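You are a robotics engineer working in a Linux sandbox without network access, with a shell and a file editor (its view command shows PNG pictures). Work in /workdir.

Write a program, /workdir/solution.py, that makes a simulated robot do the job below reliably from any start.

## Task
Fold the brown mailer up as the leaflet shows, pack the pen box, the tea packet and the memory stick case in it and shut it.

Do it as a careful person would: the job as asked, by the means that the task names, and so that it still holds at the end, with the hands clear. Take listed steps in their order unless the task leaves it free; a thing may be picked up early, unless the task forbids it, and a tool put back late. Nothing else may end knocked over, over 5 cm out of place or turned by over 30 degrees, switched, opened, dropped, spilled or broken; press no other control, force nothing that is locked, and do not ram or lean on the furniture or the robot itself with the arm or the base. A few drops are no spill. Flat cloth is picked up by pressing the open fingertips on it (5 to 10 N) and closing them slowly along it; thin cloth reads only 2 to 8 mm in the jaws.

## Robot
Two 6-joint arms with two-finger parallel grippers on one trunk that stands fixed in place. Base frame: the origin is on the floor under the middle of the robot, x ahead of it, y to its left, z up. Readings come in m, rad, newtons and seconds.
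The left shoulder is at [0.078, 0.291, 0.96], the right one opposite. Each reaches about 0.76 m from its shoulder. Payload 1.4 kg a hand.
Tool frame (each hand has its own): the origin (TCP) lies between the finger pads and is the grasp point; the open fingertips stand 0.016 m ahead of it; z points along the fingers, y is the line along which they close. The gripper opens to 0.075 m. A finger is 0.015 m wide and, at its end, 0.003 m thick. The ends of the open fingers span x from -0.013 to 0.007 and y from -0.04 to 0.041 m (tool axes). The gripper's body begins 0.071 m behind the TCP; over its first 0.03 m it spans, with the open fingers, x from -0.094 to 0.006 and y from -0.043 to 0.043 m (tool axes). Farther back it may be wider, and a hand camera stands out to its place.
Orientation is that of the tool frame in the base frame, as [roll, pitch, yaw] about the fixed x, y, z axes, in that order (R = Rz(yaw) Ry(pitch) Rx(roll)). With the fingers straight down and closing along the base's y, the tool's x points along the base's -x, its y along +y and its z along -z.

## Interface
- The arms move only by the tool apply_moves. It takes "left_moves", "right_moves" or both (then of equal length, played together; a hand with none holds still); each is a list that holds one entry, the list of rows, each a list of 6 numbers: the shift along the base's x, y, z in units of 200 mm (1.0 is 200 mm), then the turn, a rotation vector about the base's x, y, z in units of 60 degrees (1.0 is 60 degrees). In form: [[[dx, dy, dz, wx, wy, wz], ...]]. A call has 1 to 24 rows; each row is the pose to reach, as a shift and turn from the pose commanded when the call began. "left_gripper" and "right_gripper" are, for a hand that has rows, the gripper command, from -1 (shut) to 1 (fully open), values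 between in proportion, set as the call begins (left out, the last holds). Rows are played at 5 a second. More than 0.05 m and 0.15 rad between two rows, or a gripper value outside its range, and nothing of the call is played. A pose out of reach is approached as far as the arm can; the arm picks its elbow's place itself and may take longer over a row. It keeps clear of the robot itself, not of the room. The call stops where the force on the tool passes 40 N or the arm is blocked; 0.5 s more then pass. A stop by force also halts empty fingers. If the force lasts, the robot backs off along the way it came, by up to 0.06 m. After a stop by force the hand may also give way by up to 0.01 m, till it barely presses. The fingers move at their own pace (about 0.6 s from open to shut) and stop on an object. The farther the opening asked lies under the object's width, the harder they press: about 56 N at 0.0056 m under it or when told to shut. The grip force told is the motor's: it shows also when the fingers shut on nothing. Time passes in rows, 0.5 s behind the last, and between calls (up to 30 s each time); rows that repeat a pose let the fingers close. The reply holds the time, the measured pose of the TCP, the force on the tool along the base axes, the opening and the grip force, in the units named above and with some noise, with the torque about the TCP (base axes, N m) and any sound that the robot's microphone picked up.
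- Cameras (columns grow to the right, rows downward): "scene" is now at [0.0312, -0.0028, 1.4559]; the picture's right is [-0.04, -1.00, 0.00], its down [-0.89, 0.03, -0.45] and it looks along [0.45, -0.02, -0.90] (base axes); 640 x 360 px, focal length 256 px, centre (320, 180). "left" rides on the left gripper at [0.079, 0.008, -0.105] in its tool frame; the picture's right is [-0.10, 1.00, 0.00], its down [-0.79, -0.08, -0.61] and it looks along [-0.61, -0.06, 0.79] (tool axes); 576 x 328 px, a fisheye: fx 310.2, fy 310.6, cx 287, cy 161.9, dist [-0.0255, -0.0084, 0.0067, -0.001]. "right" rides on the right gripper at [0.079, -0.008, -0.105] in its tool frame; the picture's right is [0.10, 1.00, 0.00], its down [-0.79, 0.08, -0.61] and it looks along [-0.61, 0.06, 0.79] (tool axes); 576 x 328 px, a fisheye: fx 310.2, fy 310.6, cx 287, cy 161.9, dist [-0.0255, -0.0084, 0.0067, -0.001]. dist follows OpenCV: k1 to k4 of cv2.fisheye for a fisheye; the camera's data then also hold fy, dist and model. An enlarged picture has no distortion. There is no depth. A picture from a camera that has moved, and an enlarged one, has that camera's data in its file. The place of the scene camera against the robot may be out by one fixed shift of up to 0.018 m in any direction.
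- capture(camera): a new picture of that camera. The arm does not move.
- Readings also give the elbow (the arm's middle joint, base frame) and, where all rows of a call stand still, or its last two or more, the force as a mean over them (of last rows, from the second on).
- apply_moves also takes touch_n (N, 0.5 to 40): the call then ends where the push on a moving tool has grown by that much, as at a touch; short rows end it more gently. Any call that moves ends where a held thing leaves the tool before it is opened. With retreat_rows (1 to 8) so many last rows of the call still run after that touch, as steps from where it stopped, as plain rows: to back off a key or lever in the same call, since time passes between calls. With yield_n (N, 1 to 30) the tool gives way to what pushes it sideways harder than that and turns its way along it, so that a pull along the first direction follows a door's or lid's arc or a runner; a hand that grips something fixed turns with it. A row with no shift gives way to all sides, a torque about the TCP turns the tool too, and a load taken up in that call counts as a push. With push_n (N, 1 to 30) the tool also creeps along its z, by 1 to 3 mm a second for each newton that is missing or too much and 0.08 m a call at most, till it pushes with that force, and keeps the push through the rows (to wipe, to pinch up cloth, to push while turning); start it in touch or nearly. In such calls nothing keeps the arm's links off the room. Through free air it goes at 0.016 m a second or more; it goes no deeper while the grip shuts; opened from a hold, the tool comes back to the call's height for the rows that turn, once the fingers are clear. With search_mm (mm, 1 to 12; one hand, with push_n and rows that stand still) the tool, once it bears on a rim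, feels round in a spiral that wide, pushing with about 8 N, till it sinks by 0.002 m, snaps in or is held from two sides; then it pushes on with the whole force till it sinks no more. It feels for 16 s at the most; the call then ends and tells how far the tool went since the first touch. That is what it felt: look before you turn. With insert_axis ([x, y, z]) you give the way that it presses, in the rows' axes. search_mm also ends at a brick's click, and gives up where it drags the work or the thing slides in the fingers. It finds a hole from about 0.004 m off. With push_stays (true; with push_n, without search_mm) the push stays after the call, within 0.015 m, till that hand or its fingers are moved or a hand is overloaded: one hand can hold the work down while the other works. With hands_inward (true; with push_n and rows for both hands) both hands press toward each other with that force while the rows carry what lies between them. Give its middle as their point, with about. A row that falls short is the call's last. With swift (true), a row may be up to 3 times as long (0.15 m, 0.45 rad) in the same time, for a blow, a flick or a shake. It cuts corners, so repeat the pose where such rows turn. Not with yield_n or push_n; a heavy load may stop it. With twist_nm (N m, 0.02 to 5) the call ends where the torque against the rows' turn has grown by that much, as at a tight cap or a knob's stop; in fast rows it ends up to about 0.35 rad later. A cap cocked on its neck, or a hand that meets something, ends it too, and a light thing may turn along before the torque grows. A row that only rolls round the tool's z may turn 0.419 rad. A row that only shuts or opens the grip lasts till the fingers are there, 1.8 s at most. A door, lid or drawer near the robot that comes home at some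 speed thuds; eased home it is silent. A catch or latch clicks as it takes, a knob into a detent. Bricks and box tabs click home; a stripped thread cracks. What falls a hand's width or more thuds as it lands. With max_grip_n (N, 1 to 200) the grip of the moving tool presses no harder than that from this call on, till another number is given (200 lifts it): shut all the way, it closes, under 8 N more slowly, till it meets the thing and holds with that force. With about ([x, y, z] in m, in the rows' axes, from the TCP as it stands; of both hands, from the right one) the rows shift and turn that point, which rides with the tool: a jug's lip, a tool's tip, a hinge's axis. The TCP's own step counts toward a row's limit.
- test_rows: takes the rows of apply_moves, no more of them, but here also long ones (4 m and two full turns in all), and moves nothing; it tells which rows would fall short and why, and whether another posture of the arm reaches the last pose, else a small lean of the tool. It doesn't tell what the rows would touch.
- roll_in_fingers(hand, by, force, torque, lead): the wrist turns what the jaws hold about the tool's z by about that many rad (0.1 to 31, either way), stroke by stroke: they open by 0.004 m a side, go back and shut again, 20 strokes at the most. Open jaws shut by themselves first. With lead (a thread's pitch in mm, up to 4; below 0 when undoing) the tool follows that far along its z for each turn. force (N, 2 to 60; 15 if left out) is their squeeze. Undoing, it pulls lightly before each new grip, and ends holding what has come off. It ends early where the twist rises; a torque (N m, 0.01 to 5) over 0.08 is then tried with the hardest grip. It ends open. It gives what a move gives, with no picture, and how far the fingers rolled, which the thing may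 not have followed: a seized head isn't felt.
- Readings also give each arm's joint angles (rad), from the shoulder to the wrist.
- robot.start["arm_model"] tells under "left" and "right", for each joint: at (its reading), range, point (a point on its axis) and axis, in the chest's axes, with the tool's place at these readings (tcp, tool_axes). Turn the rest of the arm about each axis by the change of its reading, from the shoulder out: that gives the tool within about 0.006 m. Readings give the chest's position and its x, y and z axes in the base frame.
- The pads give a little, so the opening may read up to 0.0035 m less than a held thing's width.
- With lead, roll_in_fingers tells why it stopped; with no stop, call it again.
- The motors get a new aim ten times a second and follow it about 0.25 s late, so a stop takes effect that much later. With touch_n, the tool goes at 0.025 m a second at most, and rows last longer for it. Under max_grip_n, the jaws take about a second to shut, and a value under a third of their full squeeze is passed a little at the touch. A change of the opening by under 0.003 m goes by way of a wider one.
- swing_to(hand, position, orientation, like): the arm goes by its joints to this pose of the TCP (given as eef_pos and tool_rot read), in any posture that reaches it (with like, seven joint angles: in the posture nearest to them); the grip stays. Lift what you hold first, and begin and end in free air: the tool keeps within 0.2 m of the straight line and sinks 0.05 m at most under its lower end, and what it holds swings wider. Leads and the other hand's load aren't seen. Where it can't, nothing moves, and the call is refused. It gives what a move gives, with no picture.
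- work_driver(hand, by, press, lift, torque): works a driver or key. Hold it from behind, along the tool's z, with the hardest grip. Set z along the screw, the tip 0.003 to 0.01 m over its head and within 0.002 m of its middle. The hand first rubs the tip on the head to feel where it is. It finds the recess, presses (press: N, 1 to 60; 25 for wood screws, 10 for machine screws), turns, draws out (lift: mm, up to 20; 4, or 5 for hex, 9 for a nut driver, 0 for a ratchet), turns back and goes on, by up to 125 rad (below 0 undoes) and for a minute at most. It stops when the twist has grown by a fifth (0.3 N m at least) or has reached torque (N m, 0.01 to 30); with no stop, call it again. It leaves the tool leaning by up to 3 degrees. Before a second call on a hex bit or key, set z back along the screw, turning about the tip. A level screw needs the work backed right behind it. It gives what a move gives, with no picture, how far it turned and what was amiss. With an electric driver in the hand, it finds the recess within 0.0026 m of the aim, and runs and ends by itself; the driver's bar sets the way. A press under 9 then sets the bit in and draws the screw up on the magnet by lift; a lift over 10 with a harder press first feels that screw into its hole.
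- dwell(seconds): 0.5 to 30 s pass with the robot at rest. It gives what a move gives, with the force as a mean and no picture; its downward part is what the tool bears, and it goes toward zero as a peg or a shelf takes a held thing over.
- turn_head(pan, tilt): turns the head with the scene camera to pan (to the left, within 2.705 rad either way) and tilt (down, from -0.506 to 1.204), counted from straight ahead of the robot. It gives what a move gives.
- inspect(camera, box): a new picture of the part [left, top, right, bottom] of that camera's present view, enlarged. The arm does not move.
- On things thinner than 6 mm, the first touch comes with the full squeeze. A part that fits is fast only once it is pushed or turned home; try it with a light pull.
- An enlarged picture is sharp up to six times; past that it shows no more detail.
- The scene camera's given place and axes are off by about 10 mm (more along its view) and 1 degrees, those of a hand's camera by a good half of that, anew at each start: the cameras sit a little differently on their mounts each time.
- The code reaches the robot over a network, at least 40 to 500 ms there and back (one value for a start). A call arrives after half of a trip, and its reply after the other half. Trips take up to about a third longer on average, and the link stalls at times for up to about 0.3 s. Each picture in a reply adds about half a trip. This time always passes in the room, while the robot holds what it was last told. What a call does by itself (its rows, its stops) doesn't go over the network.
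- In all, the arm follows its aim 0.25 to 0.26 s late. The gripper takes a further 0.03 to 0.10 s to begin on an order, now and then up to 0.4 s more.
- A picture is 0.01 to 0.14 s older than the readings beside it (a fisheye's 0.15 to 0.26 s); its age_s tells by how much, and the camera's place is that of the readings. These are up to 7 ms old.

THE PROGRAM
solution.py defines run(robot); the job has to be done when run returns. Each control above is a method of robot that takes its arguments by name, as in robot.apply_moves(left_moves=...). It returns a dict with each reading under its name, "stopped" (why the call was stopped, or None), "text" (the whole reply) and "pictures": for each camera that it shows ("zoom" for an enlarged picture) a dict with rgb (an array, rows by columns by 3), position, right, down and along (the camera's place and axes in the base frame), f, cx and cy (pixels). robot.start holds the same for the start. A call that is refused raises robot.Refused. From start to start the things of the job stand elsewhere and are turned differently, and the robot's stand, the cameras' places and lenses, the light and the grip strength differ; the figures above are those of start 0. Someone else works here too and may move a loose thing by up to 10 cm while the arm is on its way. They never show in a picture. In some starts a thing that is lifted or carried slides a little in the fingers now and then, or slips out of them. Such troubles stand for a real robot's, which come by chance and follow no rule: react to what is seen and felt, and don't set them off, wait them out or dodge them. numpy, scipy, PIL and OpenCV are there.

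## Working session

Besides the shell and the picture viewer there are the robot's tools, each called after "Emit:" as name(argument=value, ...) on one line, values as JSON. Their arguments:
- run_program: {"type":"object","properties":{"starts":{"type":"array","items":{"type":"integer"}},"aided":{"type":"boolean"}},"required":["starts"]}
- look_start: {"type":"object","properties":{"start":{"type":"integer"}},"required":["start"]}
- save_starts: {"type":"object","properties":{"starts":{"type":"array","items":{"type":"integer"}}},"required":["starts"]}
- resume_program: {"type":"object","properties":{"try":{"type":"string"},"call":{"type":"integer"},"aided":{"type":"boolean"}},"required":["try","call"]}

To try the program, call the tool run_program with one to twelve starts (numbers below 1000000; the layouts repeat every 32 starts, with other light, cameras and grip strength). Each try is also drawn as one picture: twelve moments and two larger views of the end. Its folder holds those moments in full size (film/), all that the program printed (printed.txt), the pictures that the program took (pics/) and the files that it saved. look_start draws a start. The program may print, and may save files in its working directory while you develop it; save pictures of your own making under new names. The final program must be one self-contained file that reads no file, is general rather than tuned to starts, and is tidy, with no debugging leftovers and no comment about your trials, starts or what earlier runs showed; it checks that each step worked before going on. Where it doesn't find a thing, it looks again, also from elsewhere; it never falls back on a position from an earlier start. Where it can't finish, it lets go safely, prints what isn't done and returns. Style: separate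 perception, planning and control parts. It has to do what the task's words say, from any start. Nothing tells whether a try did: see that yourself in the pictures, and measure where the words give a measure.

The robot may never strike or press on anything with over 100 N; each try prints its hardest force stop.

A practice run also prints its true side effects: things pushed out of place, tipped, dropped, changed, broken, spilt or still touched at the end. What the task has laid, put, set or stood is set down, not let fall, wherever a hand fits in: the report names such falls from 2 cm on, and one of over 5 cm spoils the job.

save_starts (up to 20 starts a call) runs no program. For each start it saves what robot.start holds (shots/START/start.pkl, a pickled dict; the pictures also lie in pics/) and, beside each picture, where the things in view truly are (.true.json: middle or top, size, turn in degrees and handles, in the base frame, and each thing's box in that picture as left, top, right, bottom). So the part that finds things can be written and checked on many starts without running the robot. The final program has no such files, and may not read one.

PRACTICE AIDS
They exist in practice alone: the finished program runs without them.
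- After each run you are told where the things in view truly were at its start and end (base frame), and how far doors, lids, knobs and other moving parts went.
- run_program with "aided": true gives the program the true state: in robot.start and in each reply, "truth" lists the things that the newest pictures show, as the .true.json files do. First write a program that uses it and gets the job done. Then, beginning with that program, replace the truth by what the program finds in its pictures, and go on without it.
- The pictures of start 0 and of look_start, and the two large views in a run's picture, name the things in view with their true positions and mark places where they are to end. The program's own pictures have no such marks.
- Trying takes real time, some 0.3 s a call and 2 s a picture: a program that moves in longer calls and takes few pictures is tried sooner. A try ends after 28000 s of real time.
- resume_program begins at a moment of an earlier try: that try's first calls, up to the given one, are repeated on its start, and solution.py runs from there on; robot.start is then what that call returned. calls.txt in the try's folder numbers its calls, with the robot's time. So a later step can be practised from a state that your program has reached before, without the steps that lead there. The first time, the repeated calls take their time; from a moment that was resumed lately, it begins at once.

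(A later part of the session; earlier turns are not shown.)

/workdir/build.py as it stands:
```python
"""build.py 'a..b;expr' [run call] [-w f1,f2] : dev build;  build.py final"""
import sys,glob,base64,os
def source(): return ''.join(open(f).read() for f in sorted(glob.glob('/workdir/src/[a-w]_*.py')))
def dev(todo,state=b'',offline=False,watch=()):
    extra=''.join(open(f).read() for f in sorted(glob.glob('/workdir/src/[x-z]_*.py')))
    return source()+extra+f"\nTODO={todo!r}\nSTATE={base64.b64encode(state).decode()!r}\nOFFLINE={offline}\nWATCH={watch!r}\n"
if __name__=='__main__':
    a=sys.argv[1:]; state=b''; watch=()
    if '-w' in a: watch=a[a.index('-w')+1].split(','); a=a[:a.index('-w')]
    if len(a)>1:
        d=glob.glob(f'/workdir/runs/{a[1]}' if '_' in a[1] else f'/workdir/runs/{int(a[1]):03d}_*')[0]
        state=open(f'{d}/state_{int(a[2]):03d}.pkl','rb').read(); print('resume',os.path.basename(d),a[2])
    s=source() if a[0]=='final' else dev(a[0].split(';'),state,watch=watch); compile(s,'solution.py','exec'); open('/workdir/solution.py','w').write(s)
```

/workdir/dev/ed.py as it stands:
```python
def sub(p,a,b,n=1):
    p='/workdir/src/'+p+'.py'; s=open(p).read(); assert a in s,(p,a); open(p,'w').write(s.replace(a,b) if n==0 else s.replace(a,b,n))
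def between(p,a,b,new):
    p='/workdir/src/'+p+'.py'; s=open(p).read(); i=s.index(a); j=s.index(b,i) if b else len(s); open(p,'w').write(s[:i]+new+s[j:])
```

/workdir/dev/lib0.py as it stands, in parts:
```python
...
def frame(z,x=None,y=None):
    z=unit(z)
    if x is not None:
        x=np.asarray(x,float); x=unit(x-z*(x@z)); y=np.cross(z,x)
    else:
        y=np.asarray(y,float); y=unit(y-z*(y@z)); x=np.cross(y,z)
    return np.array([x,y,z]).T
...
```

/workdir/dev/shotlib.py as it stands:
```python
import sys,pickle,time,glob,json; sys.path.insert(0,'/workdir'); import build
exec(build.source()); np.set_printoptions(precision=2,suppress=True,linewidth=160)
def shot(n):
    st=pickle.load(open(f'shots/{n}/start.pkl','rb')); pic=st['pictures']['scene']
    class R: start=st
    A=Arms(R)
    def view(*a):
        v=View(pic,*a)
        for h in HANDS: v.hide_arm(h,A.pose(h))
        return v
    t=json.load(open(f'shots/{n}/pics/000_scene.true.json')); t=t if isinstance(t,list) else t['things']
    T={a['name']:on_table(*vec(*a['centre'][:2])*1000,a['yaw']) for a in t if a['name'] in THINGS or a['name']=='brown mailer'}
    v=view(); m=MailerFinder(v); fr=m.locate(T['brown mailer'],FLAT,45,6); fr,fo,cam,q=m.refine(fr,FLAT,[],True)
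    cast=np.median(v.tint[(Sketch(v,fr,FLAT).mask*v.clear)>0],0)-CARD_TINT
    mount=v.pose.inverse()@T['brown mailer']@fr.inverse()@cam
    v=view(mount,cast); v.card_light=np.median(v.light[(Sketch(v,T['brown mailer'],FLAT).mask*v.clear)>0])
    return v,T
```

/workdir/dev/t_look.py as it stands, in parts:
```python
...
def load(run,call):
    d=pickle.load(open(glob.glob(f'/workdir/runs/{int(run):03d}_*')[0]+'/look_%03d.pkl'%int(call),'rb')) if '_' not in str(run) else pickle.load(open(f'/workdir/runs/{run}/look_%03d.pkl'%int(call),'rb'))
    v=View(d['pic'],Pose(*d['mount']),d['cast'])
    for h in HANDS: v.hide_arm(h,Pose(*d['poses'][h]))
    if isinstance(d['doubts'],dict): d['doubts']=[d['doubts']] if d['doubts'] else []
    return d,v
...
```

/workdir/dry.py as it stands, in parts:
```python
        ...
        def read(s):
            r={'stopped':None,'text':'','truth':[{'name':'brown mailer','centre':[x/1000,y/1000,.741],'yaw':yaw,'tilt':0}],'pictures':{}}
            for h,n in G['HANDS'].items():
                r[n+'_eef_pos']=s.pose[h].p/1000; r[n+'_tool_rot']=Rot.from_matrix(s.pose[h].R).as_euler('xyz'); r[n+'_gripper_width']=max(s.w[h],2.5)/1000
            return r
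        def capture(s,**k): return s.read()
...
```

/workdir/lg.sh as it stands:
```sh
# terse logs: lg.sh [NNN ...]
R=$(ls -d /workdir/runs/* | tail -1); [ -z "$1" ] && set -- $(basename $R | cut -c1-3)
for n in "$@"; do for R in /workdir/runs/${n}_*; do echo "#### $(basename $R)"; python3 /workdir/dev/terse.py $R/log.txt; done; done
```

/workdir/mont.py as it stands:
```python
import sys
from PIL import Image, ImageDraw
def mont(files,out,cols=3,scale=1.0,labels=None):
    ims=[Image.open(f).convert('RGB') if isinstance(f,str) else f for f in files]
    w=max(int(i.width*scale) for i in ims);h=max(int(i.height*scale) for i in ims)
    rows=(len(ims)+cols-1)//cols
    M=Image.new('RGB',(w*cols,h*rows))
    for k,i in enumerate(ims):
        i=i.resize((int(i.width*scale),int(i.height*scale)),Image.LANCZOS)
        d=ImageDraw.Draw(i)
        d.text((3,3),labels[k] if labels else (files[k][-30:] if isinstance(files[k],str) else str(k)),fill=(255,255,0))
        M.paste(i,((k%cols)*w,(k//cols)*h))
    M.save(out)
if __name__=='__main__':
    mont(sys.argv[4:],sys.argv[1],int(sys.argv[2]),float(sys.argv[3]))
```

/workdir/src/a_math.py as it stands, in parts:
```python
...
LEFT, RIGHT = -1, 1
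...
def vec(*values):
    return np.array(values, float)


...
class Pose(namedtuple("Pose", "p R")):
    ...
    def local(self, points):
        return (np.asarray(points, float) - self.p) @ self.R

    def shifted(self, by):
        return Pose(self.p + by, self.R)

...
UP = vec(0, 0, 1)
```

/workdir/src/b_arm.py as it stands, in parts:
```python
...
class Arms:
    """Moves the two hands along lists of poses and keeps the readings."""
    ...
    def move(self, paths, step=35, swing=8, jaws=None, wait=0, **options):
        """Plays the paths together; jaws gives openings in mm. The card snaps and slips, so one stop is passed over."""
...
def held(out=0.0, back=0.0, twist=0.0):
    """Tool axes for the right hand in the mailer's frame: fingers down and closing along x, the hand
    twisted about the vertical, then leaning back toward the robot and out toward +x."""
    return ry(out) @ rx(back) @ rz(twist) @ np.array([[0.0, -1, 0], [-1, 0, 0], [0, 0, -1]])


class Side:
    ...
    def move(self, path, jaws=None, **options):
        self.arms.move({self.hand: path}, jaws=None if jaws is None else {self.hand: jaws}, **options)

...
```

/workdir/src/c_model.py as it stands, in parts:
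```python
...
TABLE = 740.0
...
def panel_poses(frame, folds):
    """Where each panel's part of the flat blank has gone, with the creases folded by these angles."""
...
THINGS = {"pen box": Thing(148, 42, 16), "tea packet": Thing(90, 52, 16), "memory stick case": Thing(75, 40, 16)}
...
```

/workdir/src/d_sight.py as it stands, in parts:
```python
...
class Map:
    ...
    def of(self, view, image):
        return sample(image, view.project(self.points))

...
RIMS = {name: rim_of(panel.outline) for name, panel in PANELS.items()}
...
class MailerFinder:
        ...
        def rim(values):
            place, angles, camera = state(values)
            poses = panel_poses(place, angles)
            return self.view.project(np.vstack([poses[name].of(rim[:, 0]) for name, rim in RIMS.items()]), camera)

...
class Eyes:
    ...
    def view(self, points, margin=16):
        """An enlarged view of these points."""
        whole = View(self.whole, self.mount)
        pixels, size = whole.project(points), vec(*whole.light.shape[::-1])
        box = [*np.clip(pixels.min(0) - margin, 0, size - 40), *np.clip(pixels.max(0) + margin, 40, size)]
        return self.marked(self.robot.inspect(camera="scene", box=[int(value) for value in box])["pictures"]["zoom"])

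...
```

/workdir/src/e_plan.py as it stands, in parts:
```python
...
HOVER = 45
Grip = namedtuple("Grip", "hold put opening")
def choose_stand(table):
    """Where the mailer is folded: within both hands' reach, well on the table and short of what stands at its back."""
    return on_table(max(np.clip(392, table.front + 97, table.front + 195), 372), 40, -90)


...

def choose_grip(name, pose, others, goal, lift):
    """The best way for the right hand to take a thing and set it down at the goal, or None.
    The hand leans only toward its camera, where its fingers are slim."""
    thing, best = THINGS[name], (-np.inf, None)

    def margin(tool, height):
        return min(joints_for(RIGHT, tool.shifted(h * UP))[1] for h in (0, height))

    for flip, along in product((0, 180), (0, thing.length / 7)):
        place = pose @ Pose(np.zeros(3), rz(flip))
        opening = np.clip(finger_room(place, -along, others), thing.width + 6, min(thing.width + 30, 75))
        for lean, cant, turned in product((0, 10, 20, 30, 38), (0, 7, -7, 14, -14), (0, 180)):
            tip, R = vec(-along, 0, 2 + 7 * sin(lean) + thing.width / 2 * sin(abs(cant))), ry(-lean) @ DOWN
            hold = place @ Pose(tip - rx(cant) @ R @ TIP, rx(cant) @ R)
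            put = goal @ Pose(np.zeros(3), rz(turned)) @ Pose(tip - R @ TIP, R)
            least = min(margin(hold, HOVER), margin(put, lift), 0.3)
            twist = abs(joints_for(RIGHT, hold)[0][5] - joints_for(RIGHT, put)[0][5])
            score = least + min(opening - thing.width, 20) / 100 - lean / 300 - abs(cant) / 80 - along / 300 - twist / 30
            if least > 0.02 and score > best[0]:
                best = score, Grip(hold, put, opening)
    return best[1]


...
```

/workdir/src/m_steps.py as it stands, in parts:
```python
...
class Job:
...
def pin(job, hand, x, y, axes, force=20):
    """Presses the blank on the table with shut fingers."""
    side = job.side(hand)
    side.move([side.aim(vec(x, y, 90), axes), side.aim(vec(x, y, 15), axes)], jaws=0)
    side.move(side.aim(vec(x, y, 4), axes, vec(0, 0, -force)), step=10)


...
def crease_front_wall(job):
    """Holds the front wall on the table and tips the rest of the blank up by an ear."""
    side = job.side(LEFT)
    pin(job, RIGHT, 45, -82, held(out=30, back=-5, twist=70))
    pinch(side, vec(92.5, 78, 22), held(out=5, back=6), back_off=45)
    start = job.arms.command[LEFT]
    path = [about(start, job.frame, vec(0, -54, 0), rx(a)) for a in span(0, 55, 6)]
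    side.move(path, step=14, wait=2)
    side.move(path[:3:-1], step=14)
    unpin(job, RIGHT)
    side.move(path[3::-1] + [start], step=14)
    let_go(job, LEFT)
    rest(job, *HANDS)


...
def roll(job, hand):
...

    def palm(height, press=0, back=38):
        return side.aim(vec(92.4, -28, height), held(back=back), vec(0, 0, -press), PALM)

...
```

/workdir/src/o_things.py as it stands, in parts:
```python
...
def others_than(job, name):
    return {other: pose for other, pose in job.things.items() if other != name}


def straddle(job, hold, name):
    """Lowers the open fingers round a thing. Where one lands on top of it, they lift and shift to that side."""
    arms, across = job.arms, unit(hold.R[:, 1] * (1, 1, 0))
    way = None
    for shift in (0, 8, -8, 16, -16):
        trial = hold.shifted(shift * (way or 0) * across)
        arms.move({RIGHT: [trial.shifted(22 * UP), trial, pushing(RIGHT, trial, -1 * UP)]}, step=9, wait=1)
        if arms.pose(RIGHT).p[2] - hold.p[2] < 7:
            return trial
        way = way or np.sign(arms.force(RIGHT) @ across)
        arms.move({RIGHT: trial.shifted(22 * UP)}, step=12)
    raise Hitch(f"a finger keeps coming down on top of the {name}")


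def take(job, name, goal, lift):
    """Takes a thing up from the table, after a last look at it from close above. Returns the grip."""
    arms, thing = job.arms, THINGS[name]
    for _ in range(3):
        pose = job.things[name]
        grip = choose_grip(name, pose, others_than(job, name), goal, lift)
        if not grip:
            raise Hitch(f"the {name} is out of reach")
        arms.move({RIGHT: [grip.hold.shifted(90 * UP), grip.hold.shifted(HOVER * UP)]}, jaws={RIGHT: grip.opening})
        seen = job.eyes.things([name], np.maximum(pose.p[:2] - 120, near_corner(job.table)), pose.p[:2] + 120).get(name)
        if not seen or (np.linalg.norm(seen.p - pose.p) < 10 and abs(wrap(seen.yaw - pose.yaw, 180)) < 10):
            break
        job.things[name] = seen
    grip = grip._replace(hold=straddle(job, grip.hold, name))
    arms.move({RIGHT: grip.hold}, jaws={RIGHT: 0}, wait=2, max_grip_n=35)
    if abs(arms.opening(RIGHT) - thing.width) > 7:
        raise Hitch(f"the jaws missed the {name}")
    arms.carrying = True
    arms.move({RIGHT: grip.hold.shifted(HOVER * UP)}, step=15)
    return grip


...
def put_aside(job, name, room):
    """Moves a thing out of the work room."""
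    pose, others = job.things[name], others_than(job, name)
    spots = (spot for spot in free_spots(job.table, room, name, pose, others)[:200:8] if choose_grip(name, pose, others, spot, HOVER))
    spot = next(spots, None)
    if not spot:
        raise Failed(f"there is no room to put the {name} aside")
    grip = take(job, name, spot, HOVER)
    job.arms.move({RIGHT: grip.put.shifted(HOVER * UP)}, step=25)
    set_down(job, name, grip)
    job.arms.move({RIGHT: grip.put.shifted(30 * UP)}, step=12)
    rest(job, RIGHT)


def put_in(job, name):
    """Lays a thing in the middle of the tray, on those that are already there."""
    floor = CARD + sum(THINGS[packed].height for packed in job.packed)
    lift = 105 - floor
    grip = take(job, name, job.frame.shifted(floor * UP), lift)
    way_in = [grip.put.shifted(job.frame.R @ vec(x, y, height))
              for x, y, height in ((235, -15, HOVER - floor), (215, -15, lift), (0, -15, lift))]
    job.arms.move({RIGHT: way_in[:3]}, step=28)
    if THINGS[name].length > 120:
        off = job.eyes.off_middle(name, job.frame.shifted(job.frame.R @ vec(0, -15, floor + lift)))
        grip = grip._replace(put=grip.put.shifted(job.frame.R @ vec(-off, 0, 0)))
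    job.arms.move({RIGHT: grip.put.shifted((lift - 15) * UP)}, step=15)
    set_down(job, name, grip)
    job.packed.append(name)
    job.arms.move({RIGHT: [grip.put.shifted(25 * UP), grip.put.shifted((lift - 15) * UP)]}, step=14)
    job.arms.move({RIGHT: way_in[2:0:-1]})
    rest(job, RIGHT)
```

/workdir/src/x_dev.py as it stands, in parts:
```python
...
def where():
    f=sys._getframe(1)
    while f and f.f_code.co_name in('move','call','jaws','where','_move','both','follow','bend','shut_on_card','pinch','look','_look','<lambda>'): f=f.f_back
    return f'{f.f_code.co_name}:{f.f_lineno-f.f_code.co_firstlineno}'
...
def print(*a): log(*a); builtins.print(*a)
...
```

```bash
cd /workdir && awk '$1>=264 && $1<=293' runs/078_start31/moves.txt | cut -c1-230; echo; awk '$1>=160 && $1<=197' runs/078_start1/moves.txt | cut -c1-230
```

```text
264 put_in:11 r[ 4 -3 96] F[-1.   0.5 -1. ] w50.6 R2  @373,30,-94
265 set_down:2 r[ 3  1 25] F[-0.9  0.  -3.4] w50.6 R2  @371,30,-95
266 set_down:6 r[ 4  1 24] F[ 0.1 -0.1  0.3] w56.3 R2  @364,29,-97
267 put_in:14 r[ 1  0 91] F[ 0.5 -0.4  1.5] w56.3 R1 lid=-0 @364,29,-97
268 put_in:15 r[214 -13 112] F[-0.1 -0.2 -0.5] w56.3 R2 Rw=1 @364,29,-97
269 rest:6 r[464 -80 173] F[ 0.1 -0.   0.6] w56.3 R2  @364,29,-97
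270 look q0.99 e-3,-2,0.2  @364,29,-97
271 things m@513,-197 e-3,-3,-1
272 take:8 r[207 176  52] F[ 0.2  0.2 -1.4] w70.3 R2  @364,29,-97
273 things m none
274 straddle:6 r[208 174   3] F[ 0.   0.2 -1.4] w70.3 R1  @364,29,-97
275 take:14 r[209 175   2] F[-0.1  0.1 -0.2] w39.8 R4  @364,29,-97
276 take:18 r[210 173  41] F[-0.3 -0.2  1.7] w39.7 R4  @364,29,-97
277 put_in:7 r[  5 -17 110] F[-0.5  0.2 -0.8] w39.6 R5 lid=2 @332,232,-124
278 put_in:11 r[  2  -2 106] F[-0.5  0.9 -4.6] w39.6 R4 Rw=-0 lid=-1 @334,237,-124
279 set_down:2 r[ 6 -1 26] F[-0.5 -0.2  1. ] w39.6 R4 Rw=-6 lid=0 tuck=2 @312,326,-139 T49
280 lower:4 r[ 2  1 24] F[-0.3 -0.1 -1.5] w39.6 R3 Rw=-4 @311,328,-138 T49
281 lower:4 r[ 1  0 13] F[-0.1  0.1 -1.5] w39.6 R2 Rw=-8 @309,333,-139 T53
282 lower:4 r[0 0 6] F[-0.1  0.1 -2.3] w39.6 R4 Rw=-10 tuck=3 @308,335,-139 T56
283 lower:4 r[0 0 5] F[-0.5  0.6 -5.5] w39.6 R8  @308,335,-139 T56
284 set_down:6 r[0 1 5] F[-0. -0.  0.] w45.9 R2 Rw=-1 tuck=2 @307,340,-138 T56
285 put_in:14 r[ 2  0 87] F[-0.2 -0.2  1.6] w45.9 R3 Rw=0 @323,321,-138 T83
286 put_in:15 r[213 -15 108] F[ 0.3  0.3 -0.6] w45.9 R2  @323,321,-138 T83
287 rest:6 r[466 -46 175] F[-0.2  0.  -0.4] w45.9 R3  @323,321,-138 T83
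288 look q0.09 e-56,-253,54.1  @323,321,-138 T83
289 look q0.31 e8,-108,65.5  @323,321,-138 T83
290 withdraw:3 r[466 -47 175] F[ 0.1  0.1 -0.1] w45.9 R0 l[ 390 -147  173] F[-0.1 -0.   0.2] w26.5 R2  @323,321,-138 T83
291 withdraw:6 r[466 -47 175] F[ 0.1  0.1 -0.1] w57.4 R1 l[ 390 -147  173] F[-0.  -0.   0.2] w38.3 R1  @323,321,-138 T83
292 withdraw:7 r[465 -46 231] F[0.2 0.  2.7] w57.4 R3 l[ 388 -150  231] F[0.1 0.4 2.1] w38.3 R1  @323,321,-138 T83
293 rest:6 r[466 -45 177] F[ 0.2 -0.2 -2.4] w57.4 R2 l[ 388 -149  176] F[-0.   0.1 -1.1] w38.3 R1  @323,321,-138 T83

160 let_go:5 l[98 74 73] F[ 0.  -0.3  1.8] w29.9 R1  @385,49,-90
161 hold_back_wall_up:6 l[93 85 48] F[-0.3 -0.4 -1.7] w29.9 R2  @385,49,-90
162 hold_back_wall_up:6 l[97 85 46] F[-1.  -0.5 -1.3] w2.2 R3 Lbe=86 @385,49,-90
163 hold_back_wall_up:12 l[96 41 52] F[-1.2  1.6 -2.7] w2.2 R5 BW=84 @385,50,-90
164 hold_back_wall_up:18 l[100  37  48] F[  2.7  -1.1 -12.6] w2.2 R16 Lbe=84 @385,50,-90
165 unpin:3 r[ 45 -18  34] F[ 0.7 -0.6  2.2] w0.0 R2 FW=81 @385,50,-90
166 rest:6 r[ 477 -122  174] F[ 0.3 -0.1  0.1] w0.0 R3  @385,50,-90
167 look q0.93 BW 85/85 e-4,-1,0.2  @385,50,-90
168 look q0.91 BW 85/85 e-4,-1,0.2  @385,50,-90
169 roll:10 r[247   0  66] F[-0.5  0.4 -1. ] w74.9 R2  @385,50,-90
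170 roll:12 r[114  -1 113] F[-1.9  0.4 -1.4] w74.8 R4 Row=90 Rwt=15 Riw=13 Rw=1 @386,50,-90
171 roll:19 r[83 -1 75] F[-0.8  0.2 -2.5] w74.9 R4 Rwt=57 Rbe=93 @386,50,-90
172 roll:19 r[79 -2 51] F[ 0.5  0.1 -2. ] w62.0 R3 Rwt=81 Rbe=90 Riw=24 @386,50,-90
173 roll:19 r[87  1 36] F[ 0.7  0.8 -3.3] w46.0 R3 Rfe=95 Riw=53 @385,50,-90
174 roll:19 r[93  1 29] F[ 1.   0.5 -2.5] w28.2 R2 Rfe=92 Rwt=79 Riw=78 @385,50,-90
175 roll:26 r[93 15 19] F[-0.6  3.4 -3.5] w28.5 R3 Rfe=89 Row=89 Rwt=78 Riw=83 @386,50,-90
176 roll:27 r[99 15 19] F[-1.   0.2  0.7] w8.6 R1 Row=90 Rwt=70 Riw=111 Lbe=85 @386,52,-90
177 roll:30 r[98 14 19] F[-1.   0.4  0.5] w9.4 R2  @386,52,-90
178 roll:31 r[100  17  18] F[-1.2  3.3 -1.8] w9.4 R2  @386,52,-90
179 roll:32 r[100  19  14] F[-2.   5.5 -8.3] w9.4 R8  @386,52,-90
180 roll:34 r[100  19  11] F[ -1.2   5.7 -15.4] w9.4 R16 Rwt=72 BW=85 Riw=108 @386,52,-90
181 roll:34 r[99 20 11] F[ -1.1   5.4 -15.1] w13.6 R19 Rfe=91 Rwt=69 Riw=110 @386,52,-90
182 roll:34 r[100  20  11] F[ -1.2   5.6 -15.4] w10.2 R18  @386,52,-90
183 roll:34 r[101  19  10] F[ -0.9   6.8 -22.8] w10.1 R27  @386,52,-90
184 roll:34 r[100  19  11] F[ -0.8   6.7 -22.5] w13.4 R26 Rfe=90 @386,52,-90
185 roll:34 r[101  19  10] F[ -0.9   6.6 -22.5] w10.4 R28  @386,52,-90
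186 roll:34 r[105  15   4] F[ -0.2   6.9 -28.2] w10.4 R34  @386,52,-90
187 roll:37 r[100  20  11] F[ -1.2   6.7 -20. ] w10.4 R24  @386,52,-90
188 roll:38 r[99 21 12] F[ 0.   0.2 -0.5] w10.3 R3  @386,52,-90
189 roll:39 r[93 28 23] F[ 0.4 -0.8  2. ] w26.2 R3  @386,52,-90
190 roll:40 r[94  4 96] F[ 0.2 -0.6  1.5] w26.2 R1 Row=52 Rwt=44 Rbe=89 Riw=65 @386,53,-90
191 rest:6 r[ 477 -125  174] F[0.2 0.2 0.4] w26.2 R3  @386,53,-90
192 let_go:3 l[99 40 53] F[ 0.   1.1 -1.9] w2.0 R2  @386,52,-90
193 let_go:4 l[99 40 53] F[-0.1  0.9 -1.8] w30.1 R1 FW=82 BW=37 @387,52,-90 T19
194 let_go:5 l[102  -3  90] F[ 0.5 -2.3  2.5] w30.1 R3 FW=79 Lfe=94 @385,52,-89 T20
195 rest:6 l[ 382 -120  174] F[-0.1 -0.   0. ] w30.1 R2 FW=76 Lfe=88 @333,149,-95 T36
196 look q0.44 Row 74/? BW 90/37 e27,-30,-0.2  @333,149,-95 T36
197 look q0.49 Row 75/? BW 91/37 e28,-29,0.2  @333,149,-95 T36
```

```bash
cd /workdir && for s in 9 4 31; do echo "# $s"; grep -E "roll:(26|27|30|31|32|34|37)|click" runs/078_start$s/moves.txt | cut -c1-170; done; cat dev/t_things.py | head -40
```

```text
# 9
163 roll:26 r[87 19 20] F[ 0.6  2.4 -2. ] w27.8 R3  @391,51,-93
164 roll:27 r[92 17 22] F[-1.5  1.3 -1.1] w8.8 R1 Riw=110 Row=90 Rwt=70 @392,52,-93
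165 roll:30 r[92 18 23] F[-1.5  1.3 -1.1] w9.5 R1  @392,52,-93
166 roll:31 r[93 20 22] F[-0.3  3.1 -2.1] w9.6 R3 Riw=105 Rwt=75 @392,52,-93
  !! 167 roll:32 heard: click, click
167 roll:32 r[94 21 18] F[-1.5  5.5 -8.4] w9.6 R10 Riw=100 Rwt=80 @392,52,-93
168 roll:34 r[94 21 14] F[ -0.8   5.8 -15.6] w9.5 R17 Riw=98 Rwt=82 @392,52,-93
169 roll:37 r[94 20 13] F[ -0.8   6.9 -20. ] w9.5 R21 Riw=94 Rwt=87 @392,52,-93
197 roll:26 l[86 19 19] F[ 1.   2.4 -2.2] w27.9 R1 Lfe=94 Lwt=86 Lbe=90 Liw=78 @384,36,-92
198 roll:27 l[90 23 21] F[-0.7 -0.5  1.4] w8.5 R4 Lfe=90 Lwt=68 Liw=112 @386,35,-93
199 roll:30 l[90 23 20] F[-0.8 -0.6  1.5] w9.4 R2  @386,35,-93
200 roll:31 l[91 24 20] F[0.7 0.6 1.2] w10.2 R1  @386,35,-93
201 roll:32 l[92 26 18] F[-0.8  5.5 -9.1] w10.2 R8 Lwt=70 Liw=110 @386,35,-93
  !! 202 roll:34 heard: click, click
202 roll:34 l[93 25 15] F[ -0.5   6.  -16.5] w10.3 R19 Lwt=80 Liw=100 @386,35,-94
203 roll:37 l[93 25 14] F[ -0.7   7.5 -21.6] w10.3 R25 Lwt=81 @386,35,-94
# 4
210 roll:26 r[90 18 20] F[-0.   2.6 -2.5] w27.9 R2 Rwt=78 Riw=84 @394,50,-95
211 roll:27 r[96 17 20] F[-1.2  0.5  0.3] w8.7 R2 Rfe=90 Rwt=69 Riw=111 @395,50,-95
212 roll:30 r[97 18 20] F[-1.2  0.3  0.5] w9.0 R2  @395,50,-95
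213 roll:31 r[98 20 19] F[-0.7  2.4 -0.8] w9.4 R6  @395,50,-95
214 roll:32 r[97 22 16] F[-1.7  4.6 -7.3] w9.4 R10  @395,50,-95
215 roll:34 r[98 21 14] F[ -1.3   6.1 -16.3] w9.4 R17 Rwt=71 Riw=109 @395,50,-95
216 roll:34 r[96 22 14] F[ -1.    5.5 -15.3] w14.0 R18 Rfe=91 Row=90 Rwt=77 Riw=102 Rbe=90 Lfe=94 @395,50,-95
217 roll:34 r[98 22 14] F[ -1.1   5.4 -15.3] w9.3 R18 Rfe=90 Rwt=79 Riw=101 @395,51,-95
  !! 218 roll:34 heard: click, click
218 roll:34 r[98 21 13] F[ -0.8   6.6 -22.6] w9.3 R27  @395,51,-95
219 roll:37 r[98 22 13] F[ -1.3   6.7 -20.2] w9.3 R25  @395,51,-95
247 roll:26 l[86 22 20] F[ 1.1  1.7 -1.5] w28.0 R4 Lwt=80 Liw=88 @381,36,-91
248 roll:27 l[86 24 21] F[-0.2 -0.4  1.4] w8.7 R3 Lwt=68 Liw=112 @382,35,-91
249 roll:30 l[86 24 21] F[-0.2 -0.4  1.5] w9.5 R2  @382,35,-91
250 roll:31 l[88 26 21] F[1.4 0.3 1.7] w9.6 R1  @382,35,-92
251 roll:32 l[89 26 19] F[ -0.5   6.5 -10.4] w9.3 R11 Lwt=74 Liw=106 @382,35,-92
252 roll:34 l[89 25 17] F[ -0.2   7.1 -17.8] w9.4 R20 Lwt=79 Liw=101 @382,35,-92
  !! 253 roll:34 heard: click, click
253 roll:34 l[89 27 18] F[ -0.3   6.6 -17.5] w13.0 R21 Lfe=90 Lwt=82 Liw=98 Lbe=91 @382,35,-92
254 roll:37 l[90 27 16] F[ -0.5   8.  -22.3] w12.9 R26 Lwt=84 Liw=96 @382,35,-92
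# 31
192 roll:26 r[91 15 20] F[-0.2  3.5 -3.6] w28.3 R2 Rfe=92 Rbe=90 Riw=62 @384,51,-92
193 roll:27 r[97 15 24] F[-1.6  1.3 -1.6] w8.7 R4 Rfe=90 Rwt=70 Riw=110 BW=87 @384,52,-93
194 roll:30 r[96 15 23] F[-1.4  1.2 -1.4] w9.6 R4  @384,52,-93
195 roll:31 r[98 17 23] F[-1.3  4.7 -4.4] w9.6 R5 Rwt=73 Riw=107 @384,52,-93
  !! 196 roll:32 heard: click, click
196 roll:32 r[98 21 15] F[-1.7  4.8 -7.5] w9.7 R7 Rwt=81 Riw=99 @384,52,-93
197 roll:34 r[99 21 12] F[ -1.    5.2 -14.9] w9.7 R16  @384,52,-93
198 roll:37 r[99 21 10] F[ -1.    6.2 -19.2] w9.7 R20 Rwt=90 Riw=91 @384,52,-92
226 roll:26 l[85 22 22] F[ 1.   2.7 -3.3] w28.1 R1 Lfe=92 Low=89 @379,32,-92
227 roll:27 l[89 24 23] F[-1.1  0.   0.7] w8.4 R3 Lfe=90 Low=90 Lwt=69 Liw=111 @380,32,-93
228 roll:30 l[89 24 23] F[-1.1  0.1  0.6] w9.5 R3  @381,32,-93
229 roll:31 l[92 26 23] F[ 0.4  1.  -0.1] w9.3 R0 Lwt=74 Liw=107 @381,32,-93
230 roll:32 l[91 27 18] F[-0.7  5.  -8.7] w9.5 R10 Lwt=79 Liw=102 @381,32,-93
  !! 231 roll:34 heard: click, click
231 roll:34 l[91 26 17] F[ -0.5   6.3 -17.2] w9.4 R17 Lwt=80 Liw=101 @381,32,-93
232 roll:37 l[91 26 15] F[ -0.6   7.7 -21.9] w9.4 R24 Lwt=85 Liw=95 @381,32,-93
exec(open('/workdir/dev/shotlib.py').read())
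ims=[]
for n in range(32):
    v,T=shot(n); C=v.colours(v.card_light); tb=find_table(v,C)
    out='%2d edge %.0f %.0f'%(n,tb.front,tb.right); fr=T.pop('brown mailer')
    for k in THINGS:
        if sample(v.clear,v.project(footprint(T[k],*THINGS[k][:2]))).mean()<1 or 'f' not in sys.argv: continue
        p=find_thing(v,C,k,(tb.front,tb.right),(700,120))
        out+=' | '+k[0]+(' none' if p is None else ' %.0f %.0f %.0f'%(*(p.p-T[k].p)[:2],wrap(p.yaw-T[k].yaw,180)))
    stand=choose_stand(tb); room=work_room(tb,fr,stand); T0=dict(T)
    if 'p' in sys.argv:
      for k in THINGS:
        oth={a:b for a,b in T.items() if a!=k}
        if lies_on(tb.area,room,k,T[k]):
            sp=free_spots(tb,room,k,T[k],oth); g=None
            for s_ in sp[:40:8]:
                g=choose_grip(k,T[k],oth,s_,45)
                if g: break
            out+=' | move %s %s'%(k[0],'%.0f o%.0f'%(np.linalg.norm(s_.p-T[k].p),g.opening) if g else 'NONE%d'%len(sp))
            if g: T[k]=s_
      for i,k in enumerate(THINGS):
        g=choose_grip(k,T[k],{a:T[a] for a in list(THINGS)[i+1:]},stand.shifted((3+16*i)*UP),110-16*i)
        out+=' | %s %s'%(k[0],'NONE' if not g else 'o%.0f t%.0f'%(g.opening-THINGS[k].width,np.degrees(np.arccos(-g.hold.R[2,2]))))
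    print(out)
    im=np.clip(tb.area.of(v,v.rgb)*110/np.exp(v.card_light),0,255); im[...,0]+=50*room; im[...,2]+=60*tb.clutter; im=np.clip(im,0,255).astype(np.uint8)
    for k in THINGS: cv2.polylines(im,[np.int32(tb.area.cells(footprint(T[k],*THINGS[k][:2])))],True,(255,255,0))
    cv2.polylines(im,[np.int32(tb.area.cells([(tb.front,420),(tb.front,tb.right),(760,tb.right)]))],False,(0,255,0))
    im=np.ascontiguousarray(im.transpose(1,0,2)[::-1,::-1][:,110:310]); cv2.putText(im,str(n),(3,18),0,.6,(0,255,255),2); ims.append(im)
cv2.imwrite('v/m.png',np.vstack([np.hstack(ims[i:i+8]) for i in range(0,32,8)])[:,:,::-1])
```

```bash
cd /workdir && ls runs/078_start21/film | head -20; ls runs/078_start21/pics | head -60 | tr '\n' ' '; python3 - <<'EOF'
import pickle,glob
for d in sorted(glob.glob('runs/07[468]_*')):
    f=sorted(glob.glob(d+'/state_*.pkl'))
    if f: print(d, pickle.load(open(f[0],'rb'))['table'][:2])
EOF
```

```text
00_0s.png
01_17s.png
02_34s.png
03_54s.png
04_76s.png
05_98s.png
06_121s.png
07_145s.png
08_175s.png
09_210s.png
10_248s.png
11_290s.png
000_left.json 000_left.png 000_right.json 000_right.png 000_scene.json 000_scene.png 003_scene.json 003_scene.png 004_zoom.json 004_zoom.png 008_zoom.json 008_zoom.png 012_zoom.json 012_zoom.png 013_zoom.json 013_zoom.png 016_zoom.json 016_zoom.png 028_zoom.json 028_zoom.png 030_zoom.json 030_zoom.png 043_zoom.json 043_zoom.png 044_zoom.json 044_zoom.png 052_zoom.json 052_zoom.png 060_zoom.json 060_zoom.png 061_zoom.json 061_zoom.png 065_zoom.json 065_zoom.png 069_zoom.json 069_zoom.png 076_zoom.json 076_zoom.png 097_zoom.json 097_zoom.png 116_zoom.json 116_zoom.png 131_zoom.json 131_zoom.png 146_zoom.json 146_zoom.png 161_zoom.json 161_zoom.png runs/074_start0 (np.float64(198.0), np.float64(-428.0))
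runs/074_start2 (np.float64(246.0), np.float64(-377.0))
runs/074_start21 (np.float64(291.0), np.float64(-329.0))
runs/074_start22 (np.float64(240.0), np.float64(-527.0))
runs/074_start6 (np.float64(288.0), np.float64(-431.0))
runs/074_start7 (np.float64(195.0), np.float64(-332.0))
runs/076_start12 (np.float64(243.0), np.float64(-536.9))
runs/076_start21 (np.float64(294.0), np.float64(-326.0))
runs/076_start22 (np.float64(240.0), np.float64(-527.0))
runs/076_start31 (np.float64(246.0), np.float64(-335.0))
runs/076_start4 (np.float64(243.0), np.float64(-332.0))
runs/076_start6 (np.float64(288.0), np.float64(-431.0))
runs/078_start1 (np.float64(198.0), np.float64(-533.0))
runs/078_start21 (np.float64(294.0), np.float64(-326.0))
runs/078_start31 (np.float64(246.0), np.float64(-338.0))
runs/078_start4 (np.float64(243.0), np.float64(-332.0))
runs/078_start8 (np.float64(288.0), np.float64(-431.0))
runs/078_start9 (np.float64(243.0), np.float64(-482.0))
```

```bash
cd /workdir && python3 mont.py v/a.png 2 0.8 runs/078_start21/pics/116_zoom.png runs/078_start21/pics/131_zoom.png runs/078_start21/film/09_210s.png runs/078_start21/film/10_248s.png; grep -h "pin:4" runs/076_start6/moves.txt runs/074_start6/moves.txt | cut -c1-150; grep -h "crease_front_wall:7" runs/07[468]_*/moves.txt | cut -c1-150
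```

```text
44 pin:4 l[35  7 -2] F[ -1.4   0.2 -19.9] w0.0 R19  @402,38,-88
59 pin:4 r[33 10  2] F[ -1.6   0.3 -21.1] w0.1 R24  @402,38,-88
75 pin:4 r[ 54 -86   4] F[ -2.2   0.1 -22.8] w0.1 R25  @402,38,-88
88 pin:4 l[32 19 -2] F[ -2.2   0.5 -22.9] w0.0 R24  @397,36,-90
145 pin:4 r[ 37 -11   4] F[ -1.9   1.5 -17.3] w0.0 R19  @393,47,-91
44 pin:4 l[34  7 -2] F[ -1.5   0.2 -20. ] w0.0  @402,38,-88
59 pin:4 r[33 10  2] F[ -1.8   0.3 -21.3] w0.1  @402,38,-88
74 pin:4 r[ 55 -86   5] F[ -2.4   0.2 -23.2] w0.1  @402,38,-88
87 pin:4 l[31 19 -2] F[ -2.1   0.5 -22.8] w0.0  @394,36,-90
144 pin:4 r[ 37 -14   4] F[ -2.   2. -18.] w0.1  @396,46,-91
83 crease_front_wall:7 l[101   3 116] F[-1.2 -1.9  1.8] w2.2 Row=1 FW=54 BW=-2 Lbe=84 @365,42,-89 T55
98 crease_front_wall:7 l[ 99   4 116] F[-0.1 -5.4  4.5] w2.0 Row=2 FW=57 BW=-4 lid=-1 @369,46,-92 T58
77 crease_front_wall:7 l[ 95  10 119] F[  1.7 -10.4   7.6] w2.2 FW=53 BW=1 Lbe=85 @380,37,-88 T53
106 crease_front_wall:7 l[ 98   3 118] F[-0.7 -0.5  0.6] w2.2 Row=2 FW=55 BW=-1 lid=-2 @368,44,-88 T55
73 crease_front_wall:7 l[ 95  10 121] F[ 0.8 -7.2  4.9] w2.2 R3 FW=50 Row=2 BW=4 @379,43,-87 T51
67 crease_front_wall:7 l[ 93   7 122] F[ 0.5 -4.3  2.8] w2.1 R3 Row=2 FW=50 BW=5 @379,38,-90 T50
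96 crease_front_wall:7 l[ 95   6 122] F[-0.3 -1.8  0.9] w1.9 R4 Row=1 FW=52 BW=3 @374,50,-89 T52
115 crease_front_wall:7 l[ 91   9 124] F[ 1.2 -5.6  3.4] w2.3 R3 Row=2 FW=48 BW=8 lid=-2 @380,43,-89 T48
78 crease_front_wall:7 l[ 96   7 119] F[ 0.7 -6.1  4.7] w1.8 R3 FW=54 @379,38,-88 T55
79 crease_front_wall:7 l[ 96   7 121] F[-0.1 -4.3  2.8] w2.2 R4 FW=52 BW=2 Lbe=85 @372,44,-91 T52
96 crease_front_wall:7 l[ 90   5 124] F[ 0.6 -0.3  0.1] w2.1 R2 FW=-6 Rfe=1 BW=17 @363,38,-90 T38
109 crease_front_wall:7 l[ 90   6 124] F[ 0.5 -0.7  0.2] w2.1 R2 FW=-7 BW=20 Lbe=86 @363,37,-91 T37
122 crease_front_wall:7 l[ 89   5 122] F[ 0.8 -0.7  0.7] w2.0 R2 FW=-13 BW=21 Lbe=85 @360,35,-91 T36
96 crease_front_wall:7 l[ 95   6 122] F[-0.3 -1.4  0.6] w2.0 R3 Row=1 FW=52 BW=3 @373,49,-89 T52
105 crease_front_wall:7 l[ 91  10 124] F[ 1.7 -7.2  4.7] w2.2 R2 Row=2 FW=47 BW=8 lid=-2 @380,46,-88 T47
79 crease_front_wall:7 l[ 91   6 123] F[ 0.1 -0.8  0.3] w1.8 R3 Rfe=1 FW=-7 BW=18 Lbe=84 @363,36,-91 T37
92 crease_front_wall:7 l[ 96  11 126] F[-0.3 -4.9  2.1] w2.2 R3 FW=14 BW=18 Lbe=85 @375,37,-90 T41
105 crease_front_wall:7 l[ 91   3 120] F[ 0.4 -0.   0.3] w2.1 R2 FW=-7 BW=21 Lbe=83 @359,27,-91 T38
67 crease_front_wall:7 l[ 93   9 120] F[ 1.8 -8.   5.9] w2.1 R3 FW=51 Row=2 BW=4 @375,42,-91 T51
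```

View /workdir/v/a.png

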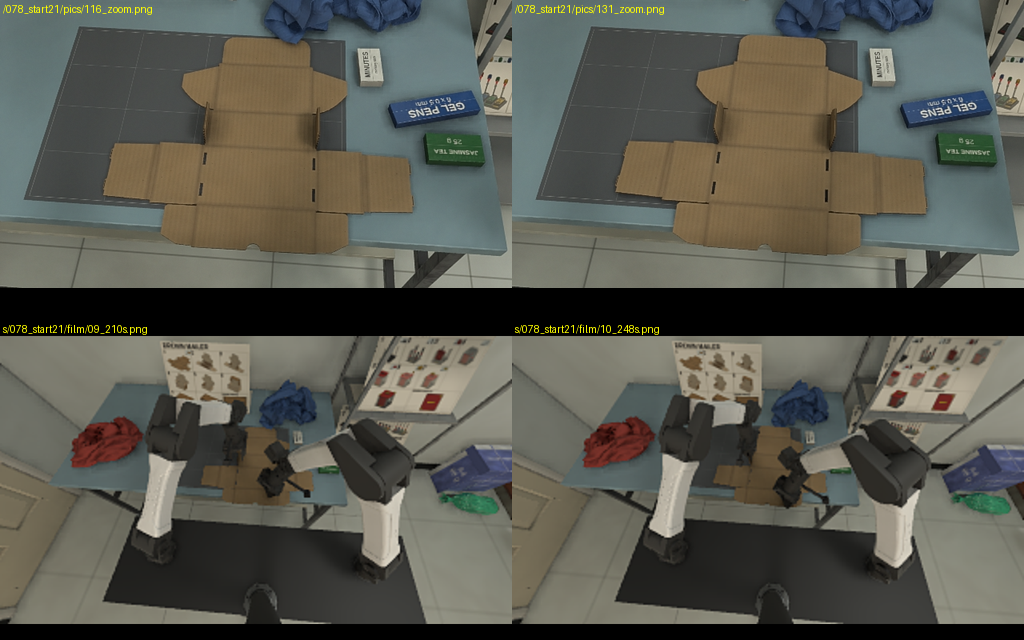

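```bash
cd /workdir && cat > /tmp/e.py <<'EOF'
exec(open('dev/ed.py').read())
sub('e_plan','table.front + 97','table.front + 108')
sub('m_steps','pin(job, RIGHT, 45, -82, held(out=30, back=-5, twist=70))','pin(job, RIGHT, 45, -78, held(out=30, back=-5, twist=70), 21)')
sub('m_steps','def palm(height, press=0, back=38):','def palm(height, press=0, back=44):')
# clearance of the hand against the standing mailer
sub('e_plan','''def choose_grip(name, pose, others, goal, lift):
    """The best way for the right hand to take a thing and set it down at the goal, or None.
''','''def brushes(tool, points):
    """Whether any of the points is within a finger's breadth of the hand or its camera."""
    x, y, z = tool.local(points).T
    return ((-230 < z) & (z < 20) & (np.abs(y) < 58) & (x > np.interp(z, [-71, 16], [-106, -25])) & (x < np.where(z < -62, 120, 20))).any()


def choose_grip(name, pose, others, goal, lift, card):
    """The best way for the right hand to take a thing and set it down at the goal, clear of the card's points, or None.
''')
sub('e_plan','''            if least > 0.02 and score > best[0]:
                best = score, Grip(hold, put, opening)
''','''            if least > 0.02 and score > best[0]:
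                score -= any(brushes(hold.shifted(height * UP), card) for height in (0, HOVER, 90))
                best = max(best, (score, Grip(hold, put, opening)), key=itemgetter(0))
''')
sub('o_things','''def straddle(job, hold, name):''','''def standing_card(job):
    """Points on the edges of the mailer's upright parts."""
    poses = panel_poses(job.frame, job.folds)
    points = np.vstack([poses[name].of(rim[:, 0]) for name, rim in RIMS.items()])
    return points[points[:, 2] > TABLE + 15]


def straddle(job, hold, name):''')
sub('o_things','others_than(job, name), goal, lift)','others_than(job, name), goal, lift, standing_card(job))')
sub('o_things','if choose_grip(name, pose, others, spot, HOVER))','\n             if choose_grip(name, pose, others, spot, HOVER, standing_card(job)))')
sub('o_things','[:200:8] \n','[:200:8]\n')
between('o_things','    way_in = [grip.put','    if THINGS[name].length > 120:','''    here = job.arms.command[RIGHT]
    x, y, _ = job.frame.local(here.p)
    turning = 290 if y > -20 else 235
    way_in = [grip.put.shifted(job.frame.R @ vec(x, -15, height)) for x, height in ((turning, HOVER - floor), (215, lift), (0, lift))]
    job.arms.move({RIGHT: [here.shifted(job.frame.R @ vec(max(turning - x, 0), 0, 0))] + way_in}, step=28)
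''')
EOF
python3 /tmp/e.py && python3 build.py 'fold_right_side' 078_start1 144
```

```text
resume 078_start1 144
```

Emit:
resume_program(try="078_start1", call=144, aided=true)

```text
start 1: the program ran to its end; ended at 447 s after 57 calls; force stops 0; side effects: none; picture: runs/079_start1/film.png
truly, at the start (base frame, m): brown mailer middle [0.323, 0.083, 0.741], turned -93.0 degrees; pen box middle [0.316, -0.385, 0.748], turned -179.0 degrees; brown mailer inside top [0.327, 0.083, 0.743], turned -93.0 degrees; tea packet middle [0.38, -0.25, 0.748], turned -90.0 degrees; memory stick case middle [0.522, -0.243, 0.748], turned 29.0 degrees; brown mailer front wall middle [0.234, 0.087, 0.741], turned to 0.0 degrees (shut 90.0, open 0.0); brown mailer right front ear middle [0.23, -0.029, 0.741], turned to -0.0 degrees (shut 90.0, open 0.0); brown mailer right outer wall middle [0.318, -0.048, 0.741], turned to -0.0 degrees (shut 90.0, open 0.0); brown mailer right wall top middle [0.316, -0.087, 0.741], turned to 0.0 degrees (shut 90.0, open 0.0); brown mailer right back ear middle [0.406, -0.037, 0.741], turned to 0.0 degrees (shut 90.0, open 0.0); brown mailer back wall middle [0.413, 0.079, 0.741], turned to -0.0 degrees (shut 90.0, open 0.0); brown mailer right inner wall middle [0.314, -0.125, 0.741], turned to 0.0 degrees (shut 90.0, open 0.0); brown mailer left front ear middle [0.241, 0.203, 0.741], turned to -0.0 degrees (shut 90.0, open 0.0); brown mailer left outer wall middle [0.329, 0.215, 0.741], turned to -0.0 degrees (shut 90.0, open 0.0); brown mailer left back ear middle [0.417, 0.196, 0.741], turned to 0.0 degrees (shut 90.0, open 0.0); brown mailer left wall top middle [0.331, 0.253, 0.741], turned to 0.0 degrees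 (shut 90.0, open 0.0)
truly, at the end (base frame, m): brown mailer middle [0.328, 0.147, 0.775], turned -98.0 degrees; pen box middle [0.316, -0.385, 0.748], turned -179.0 degrees; brown mailer inside top [0.332, 0.147, 0.773], turned -98.0 degrees; tea packet middle [0.305, -0.27, 0.748], turned -91.0 degrees; memory stick case middle [0.522, -0.243, 0.748], turned 29.0 degrees; brown mailer left inner wall middle [0.356, 0.354, 0.776], turned to -0.0 degrees (shut 90.0, open 0.0); brown mailer left wall top middle [0.351, 0.316, 0.775], turned to 0.3 degrees (shut 90.0, open 0.0); brown mailer left front ear middle [0.333, 0.241, 0.829], turned to 87.5 degrees (shut 90.0, open 0.0); brown mailer left outer wall middle [0.346, 0.278, 0.775], turned to 0.2 degrees (shut 90.0, open 0.0); red t-shirt middle [0.43, 0.578, 0.77]; brown mailer front wall middle [0.299, 0.151, 0.84], turned to 76.5 degrees (shut 90.0, open 0.0); brown mailer left back ear middle [0.417, 0.23, 0.766], turned to 86.1 degrees (shut 90.0, open 0.0); brown mailer left lid wing middle [0.507, 0.235, 0.742], turned to 0.2 degrees (shut 90.0, open 0.0); brown mailer back wall middle [0.406, 0.137, 0.742], turned to 37.7 degrees (shut 90.0, open 0.0); brown mailer right front ear middle [0.308, 0.056, 0.829], turned to 88.2 degrees (shut 90.0, open 0.0); brown mailer right inner wall middle [0.357, 0.036, 0.831], turned to 64.3 degrees (shut 90.0, open 0.0)
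truly, parts that move: brown mailer front wall turns from 90 (shut) to 0 (open) degrees: 0 at the start, 0 to 154.2 on the way, 76.5 at the end; brown mailer right front ear turns from 90 (shut) to 0 (open) degrees: -0 at the start, -52.4 to 172 on the way, 88.2 at the end; brown mailer right outer wall turns from 90 (shut) to 0 (open) degrees: -0 at the start, -0 to 90.5 on the way, 51.5 at the end; brown mailer right wall top turns from 90 (shut) to 0 (open) degrees: 0 at the start, -0.2 to 85.9 on the way, 47.9 at the end; brown mailer right back ear turns from 90 (shut) to 0 (open) degrees: 0 at the start, 0 to 161.2 on the way, 88.5 at the end; brown mailer back wall turns from 90 (shut) to 0 (open) degrees: -0 at the start, -0.2 to 86.5 on the way, 37.7 at the end; brown mailer right inner wall turns from 90 (shut) to 0 (open) degrees: 0 at the start, 0 to 111.4 on the way, 64.3 at the end; brown mailer left front ear turns from 90 (shut) to 0 (open) degrees: -0 at the start, -52.4 to 172 on the way, 87.5 at the end
Stopped: the mailer does not look as it should. Not done: fold right side
```

```bash
cd /workdir && grep -E "roll:(26|27|30|31|32|34|37)|click|!!" runs/079_*/moves.txt | cut -c1-170; sh lg.sh
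```

```text
175 roll:26 r[94 16 18] F[-0.5  3.  -2.8] w28.0 R5 Rfe=89 Row=89 Riw=75 @386,50,-90
176 roll:27 r[99 14 20] F[-1.1  1.  -0.5] w8.9 R1 Row=90 Rwt=69 Riw=111 Lbe=86 @386,52,-90
177 roll:30 r[99 14 20] F[-1.1  1.  -0.5] w8.9 R1 BW=86 @386,52,-90
178 roll:31 r[100  18  19] F[-0.7  4.  -0.9] w8.9 R2  @386,52,-90
179 roll:32 r[100  20  18] F[-2.2  8.2 -9.8] w8.8 R11  @387,52,-90
180 roll:34 r[101  20  17] F[ -1.7   9.3 -18.5] w8.8 R21 Rwt=70 Riw=110 @388,52,-90
181 roll:34 r[99 20 14] F[ -1.    7.6 -16. ] w12.9 R18 Riw=107 @388,52,-90
182 roll:34 r[100  20  14] F[ -1.1   7.6 -15.9] w10.4 R21 Rfe=91 Rbe=91 Riw=109 @388,52,-90
183 roll:34 r[101  19  13] F[ -0.7   8.8 -23.2] w10.2 R27  @388,52,-90
184 roll:34 r[100  19  13] F[ -0.6   8.5 -22.7] w13.3 R28 Rfe=90 Rbe=90 @388,52,-90
185 roll:34 r[101  19  13] F[ -0.7   8.8 -23.1] w10.5 R27  @388,52,-90
186 roll:34 r[104  16   7] F[  0.1   8.7 -28.5] w10.5 R34  @388,52,-90
187 roll:37 r[101  20  13] F[ -1.1   8.7 -20.4] w10.6 R25  @388,52,-90
#### 079_start1
BW86/86 BW86/86 Row91 BW87/38 (196 q0.42 e24,-45  @328,147,-98 T37) Row78 BW90/38 (197 q0.48 e26,-33  @328,147,-98 T37)
  HITCH 197 the mailer does not look as it should
Stopped: the mailer does not look as it should. Not done: fold right side
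END FW=76 Rfe=88 Row=52 Rwt=48 Rbe=88 BW=38 Riw=64 Lfe=88 Low=0 Lbe=86 Lwt=0 Liw=-0 Lw=0 lid=-0 Rw=1 tuck=-0 p[528 62 8] t[416 35 8] m[359 246 8]
```

```bash
cd /workdir && cat > /tmp/e.py <<'EOF'
exec(open('dev/ed.py').read())
sub('m_steps','def palm(height, press=0, back=44):','def palm(height, press=0, back=38):')
EOF
python3 /tmp/e.py && cat > src/y_try.py <<'EOF'
_m2=Arms.move
def _w(self,paths,*a,**k):
    _m2(self,paths,*a,**k)
    f=sys._getframe(1)
    while f.f_code.co_name!='roll' and f.f_back: f=f.f_back
    if f.f_code.co_name=='roll' and f.f_lineno-f.f_code.co_firstlineno in (26,32,37):
        self.robot.capture(camera='right'); self.robot.capture(camera='left'); JOB.eyes.view(JOB.frame.of([(40,-70,0),(130,70,120),(130,-70,120),(40,70,0)]),6)
        if f.f_lineno-f.f_code.co_firstlineno==37: raise SystemError
_w.__name__='move'; _w.__code__=_w.__code__.replace(co_name='move')
Arms.move=_w
EOF
python3 build.py 'fold_right_side' 078_start1 144
```

```text
resume 078_start1 144
```

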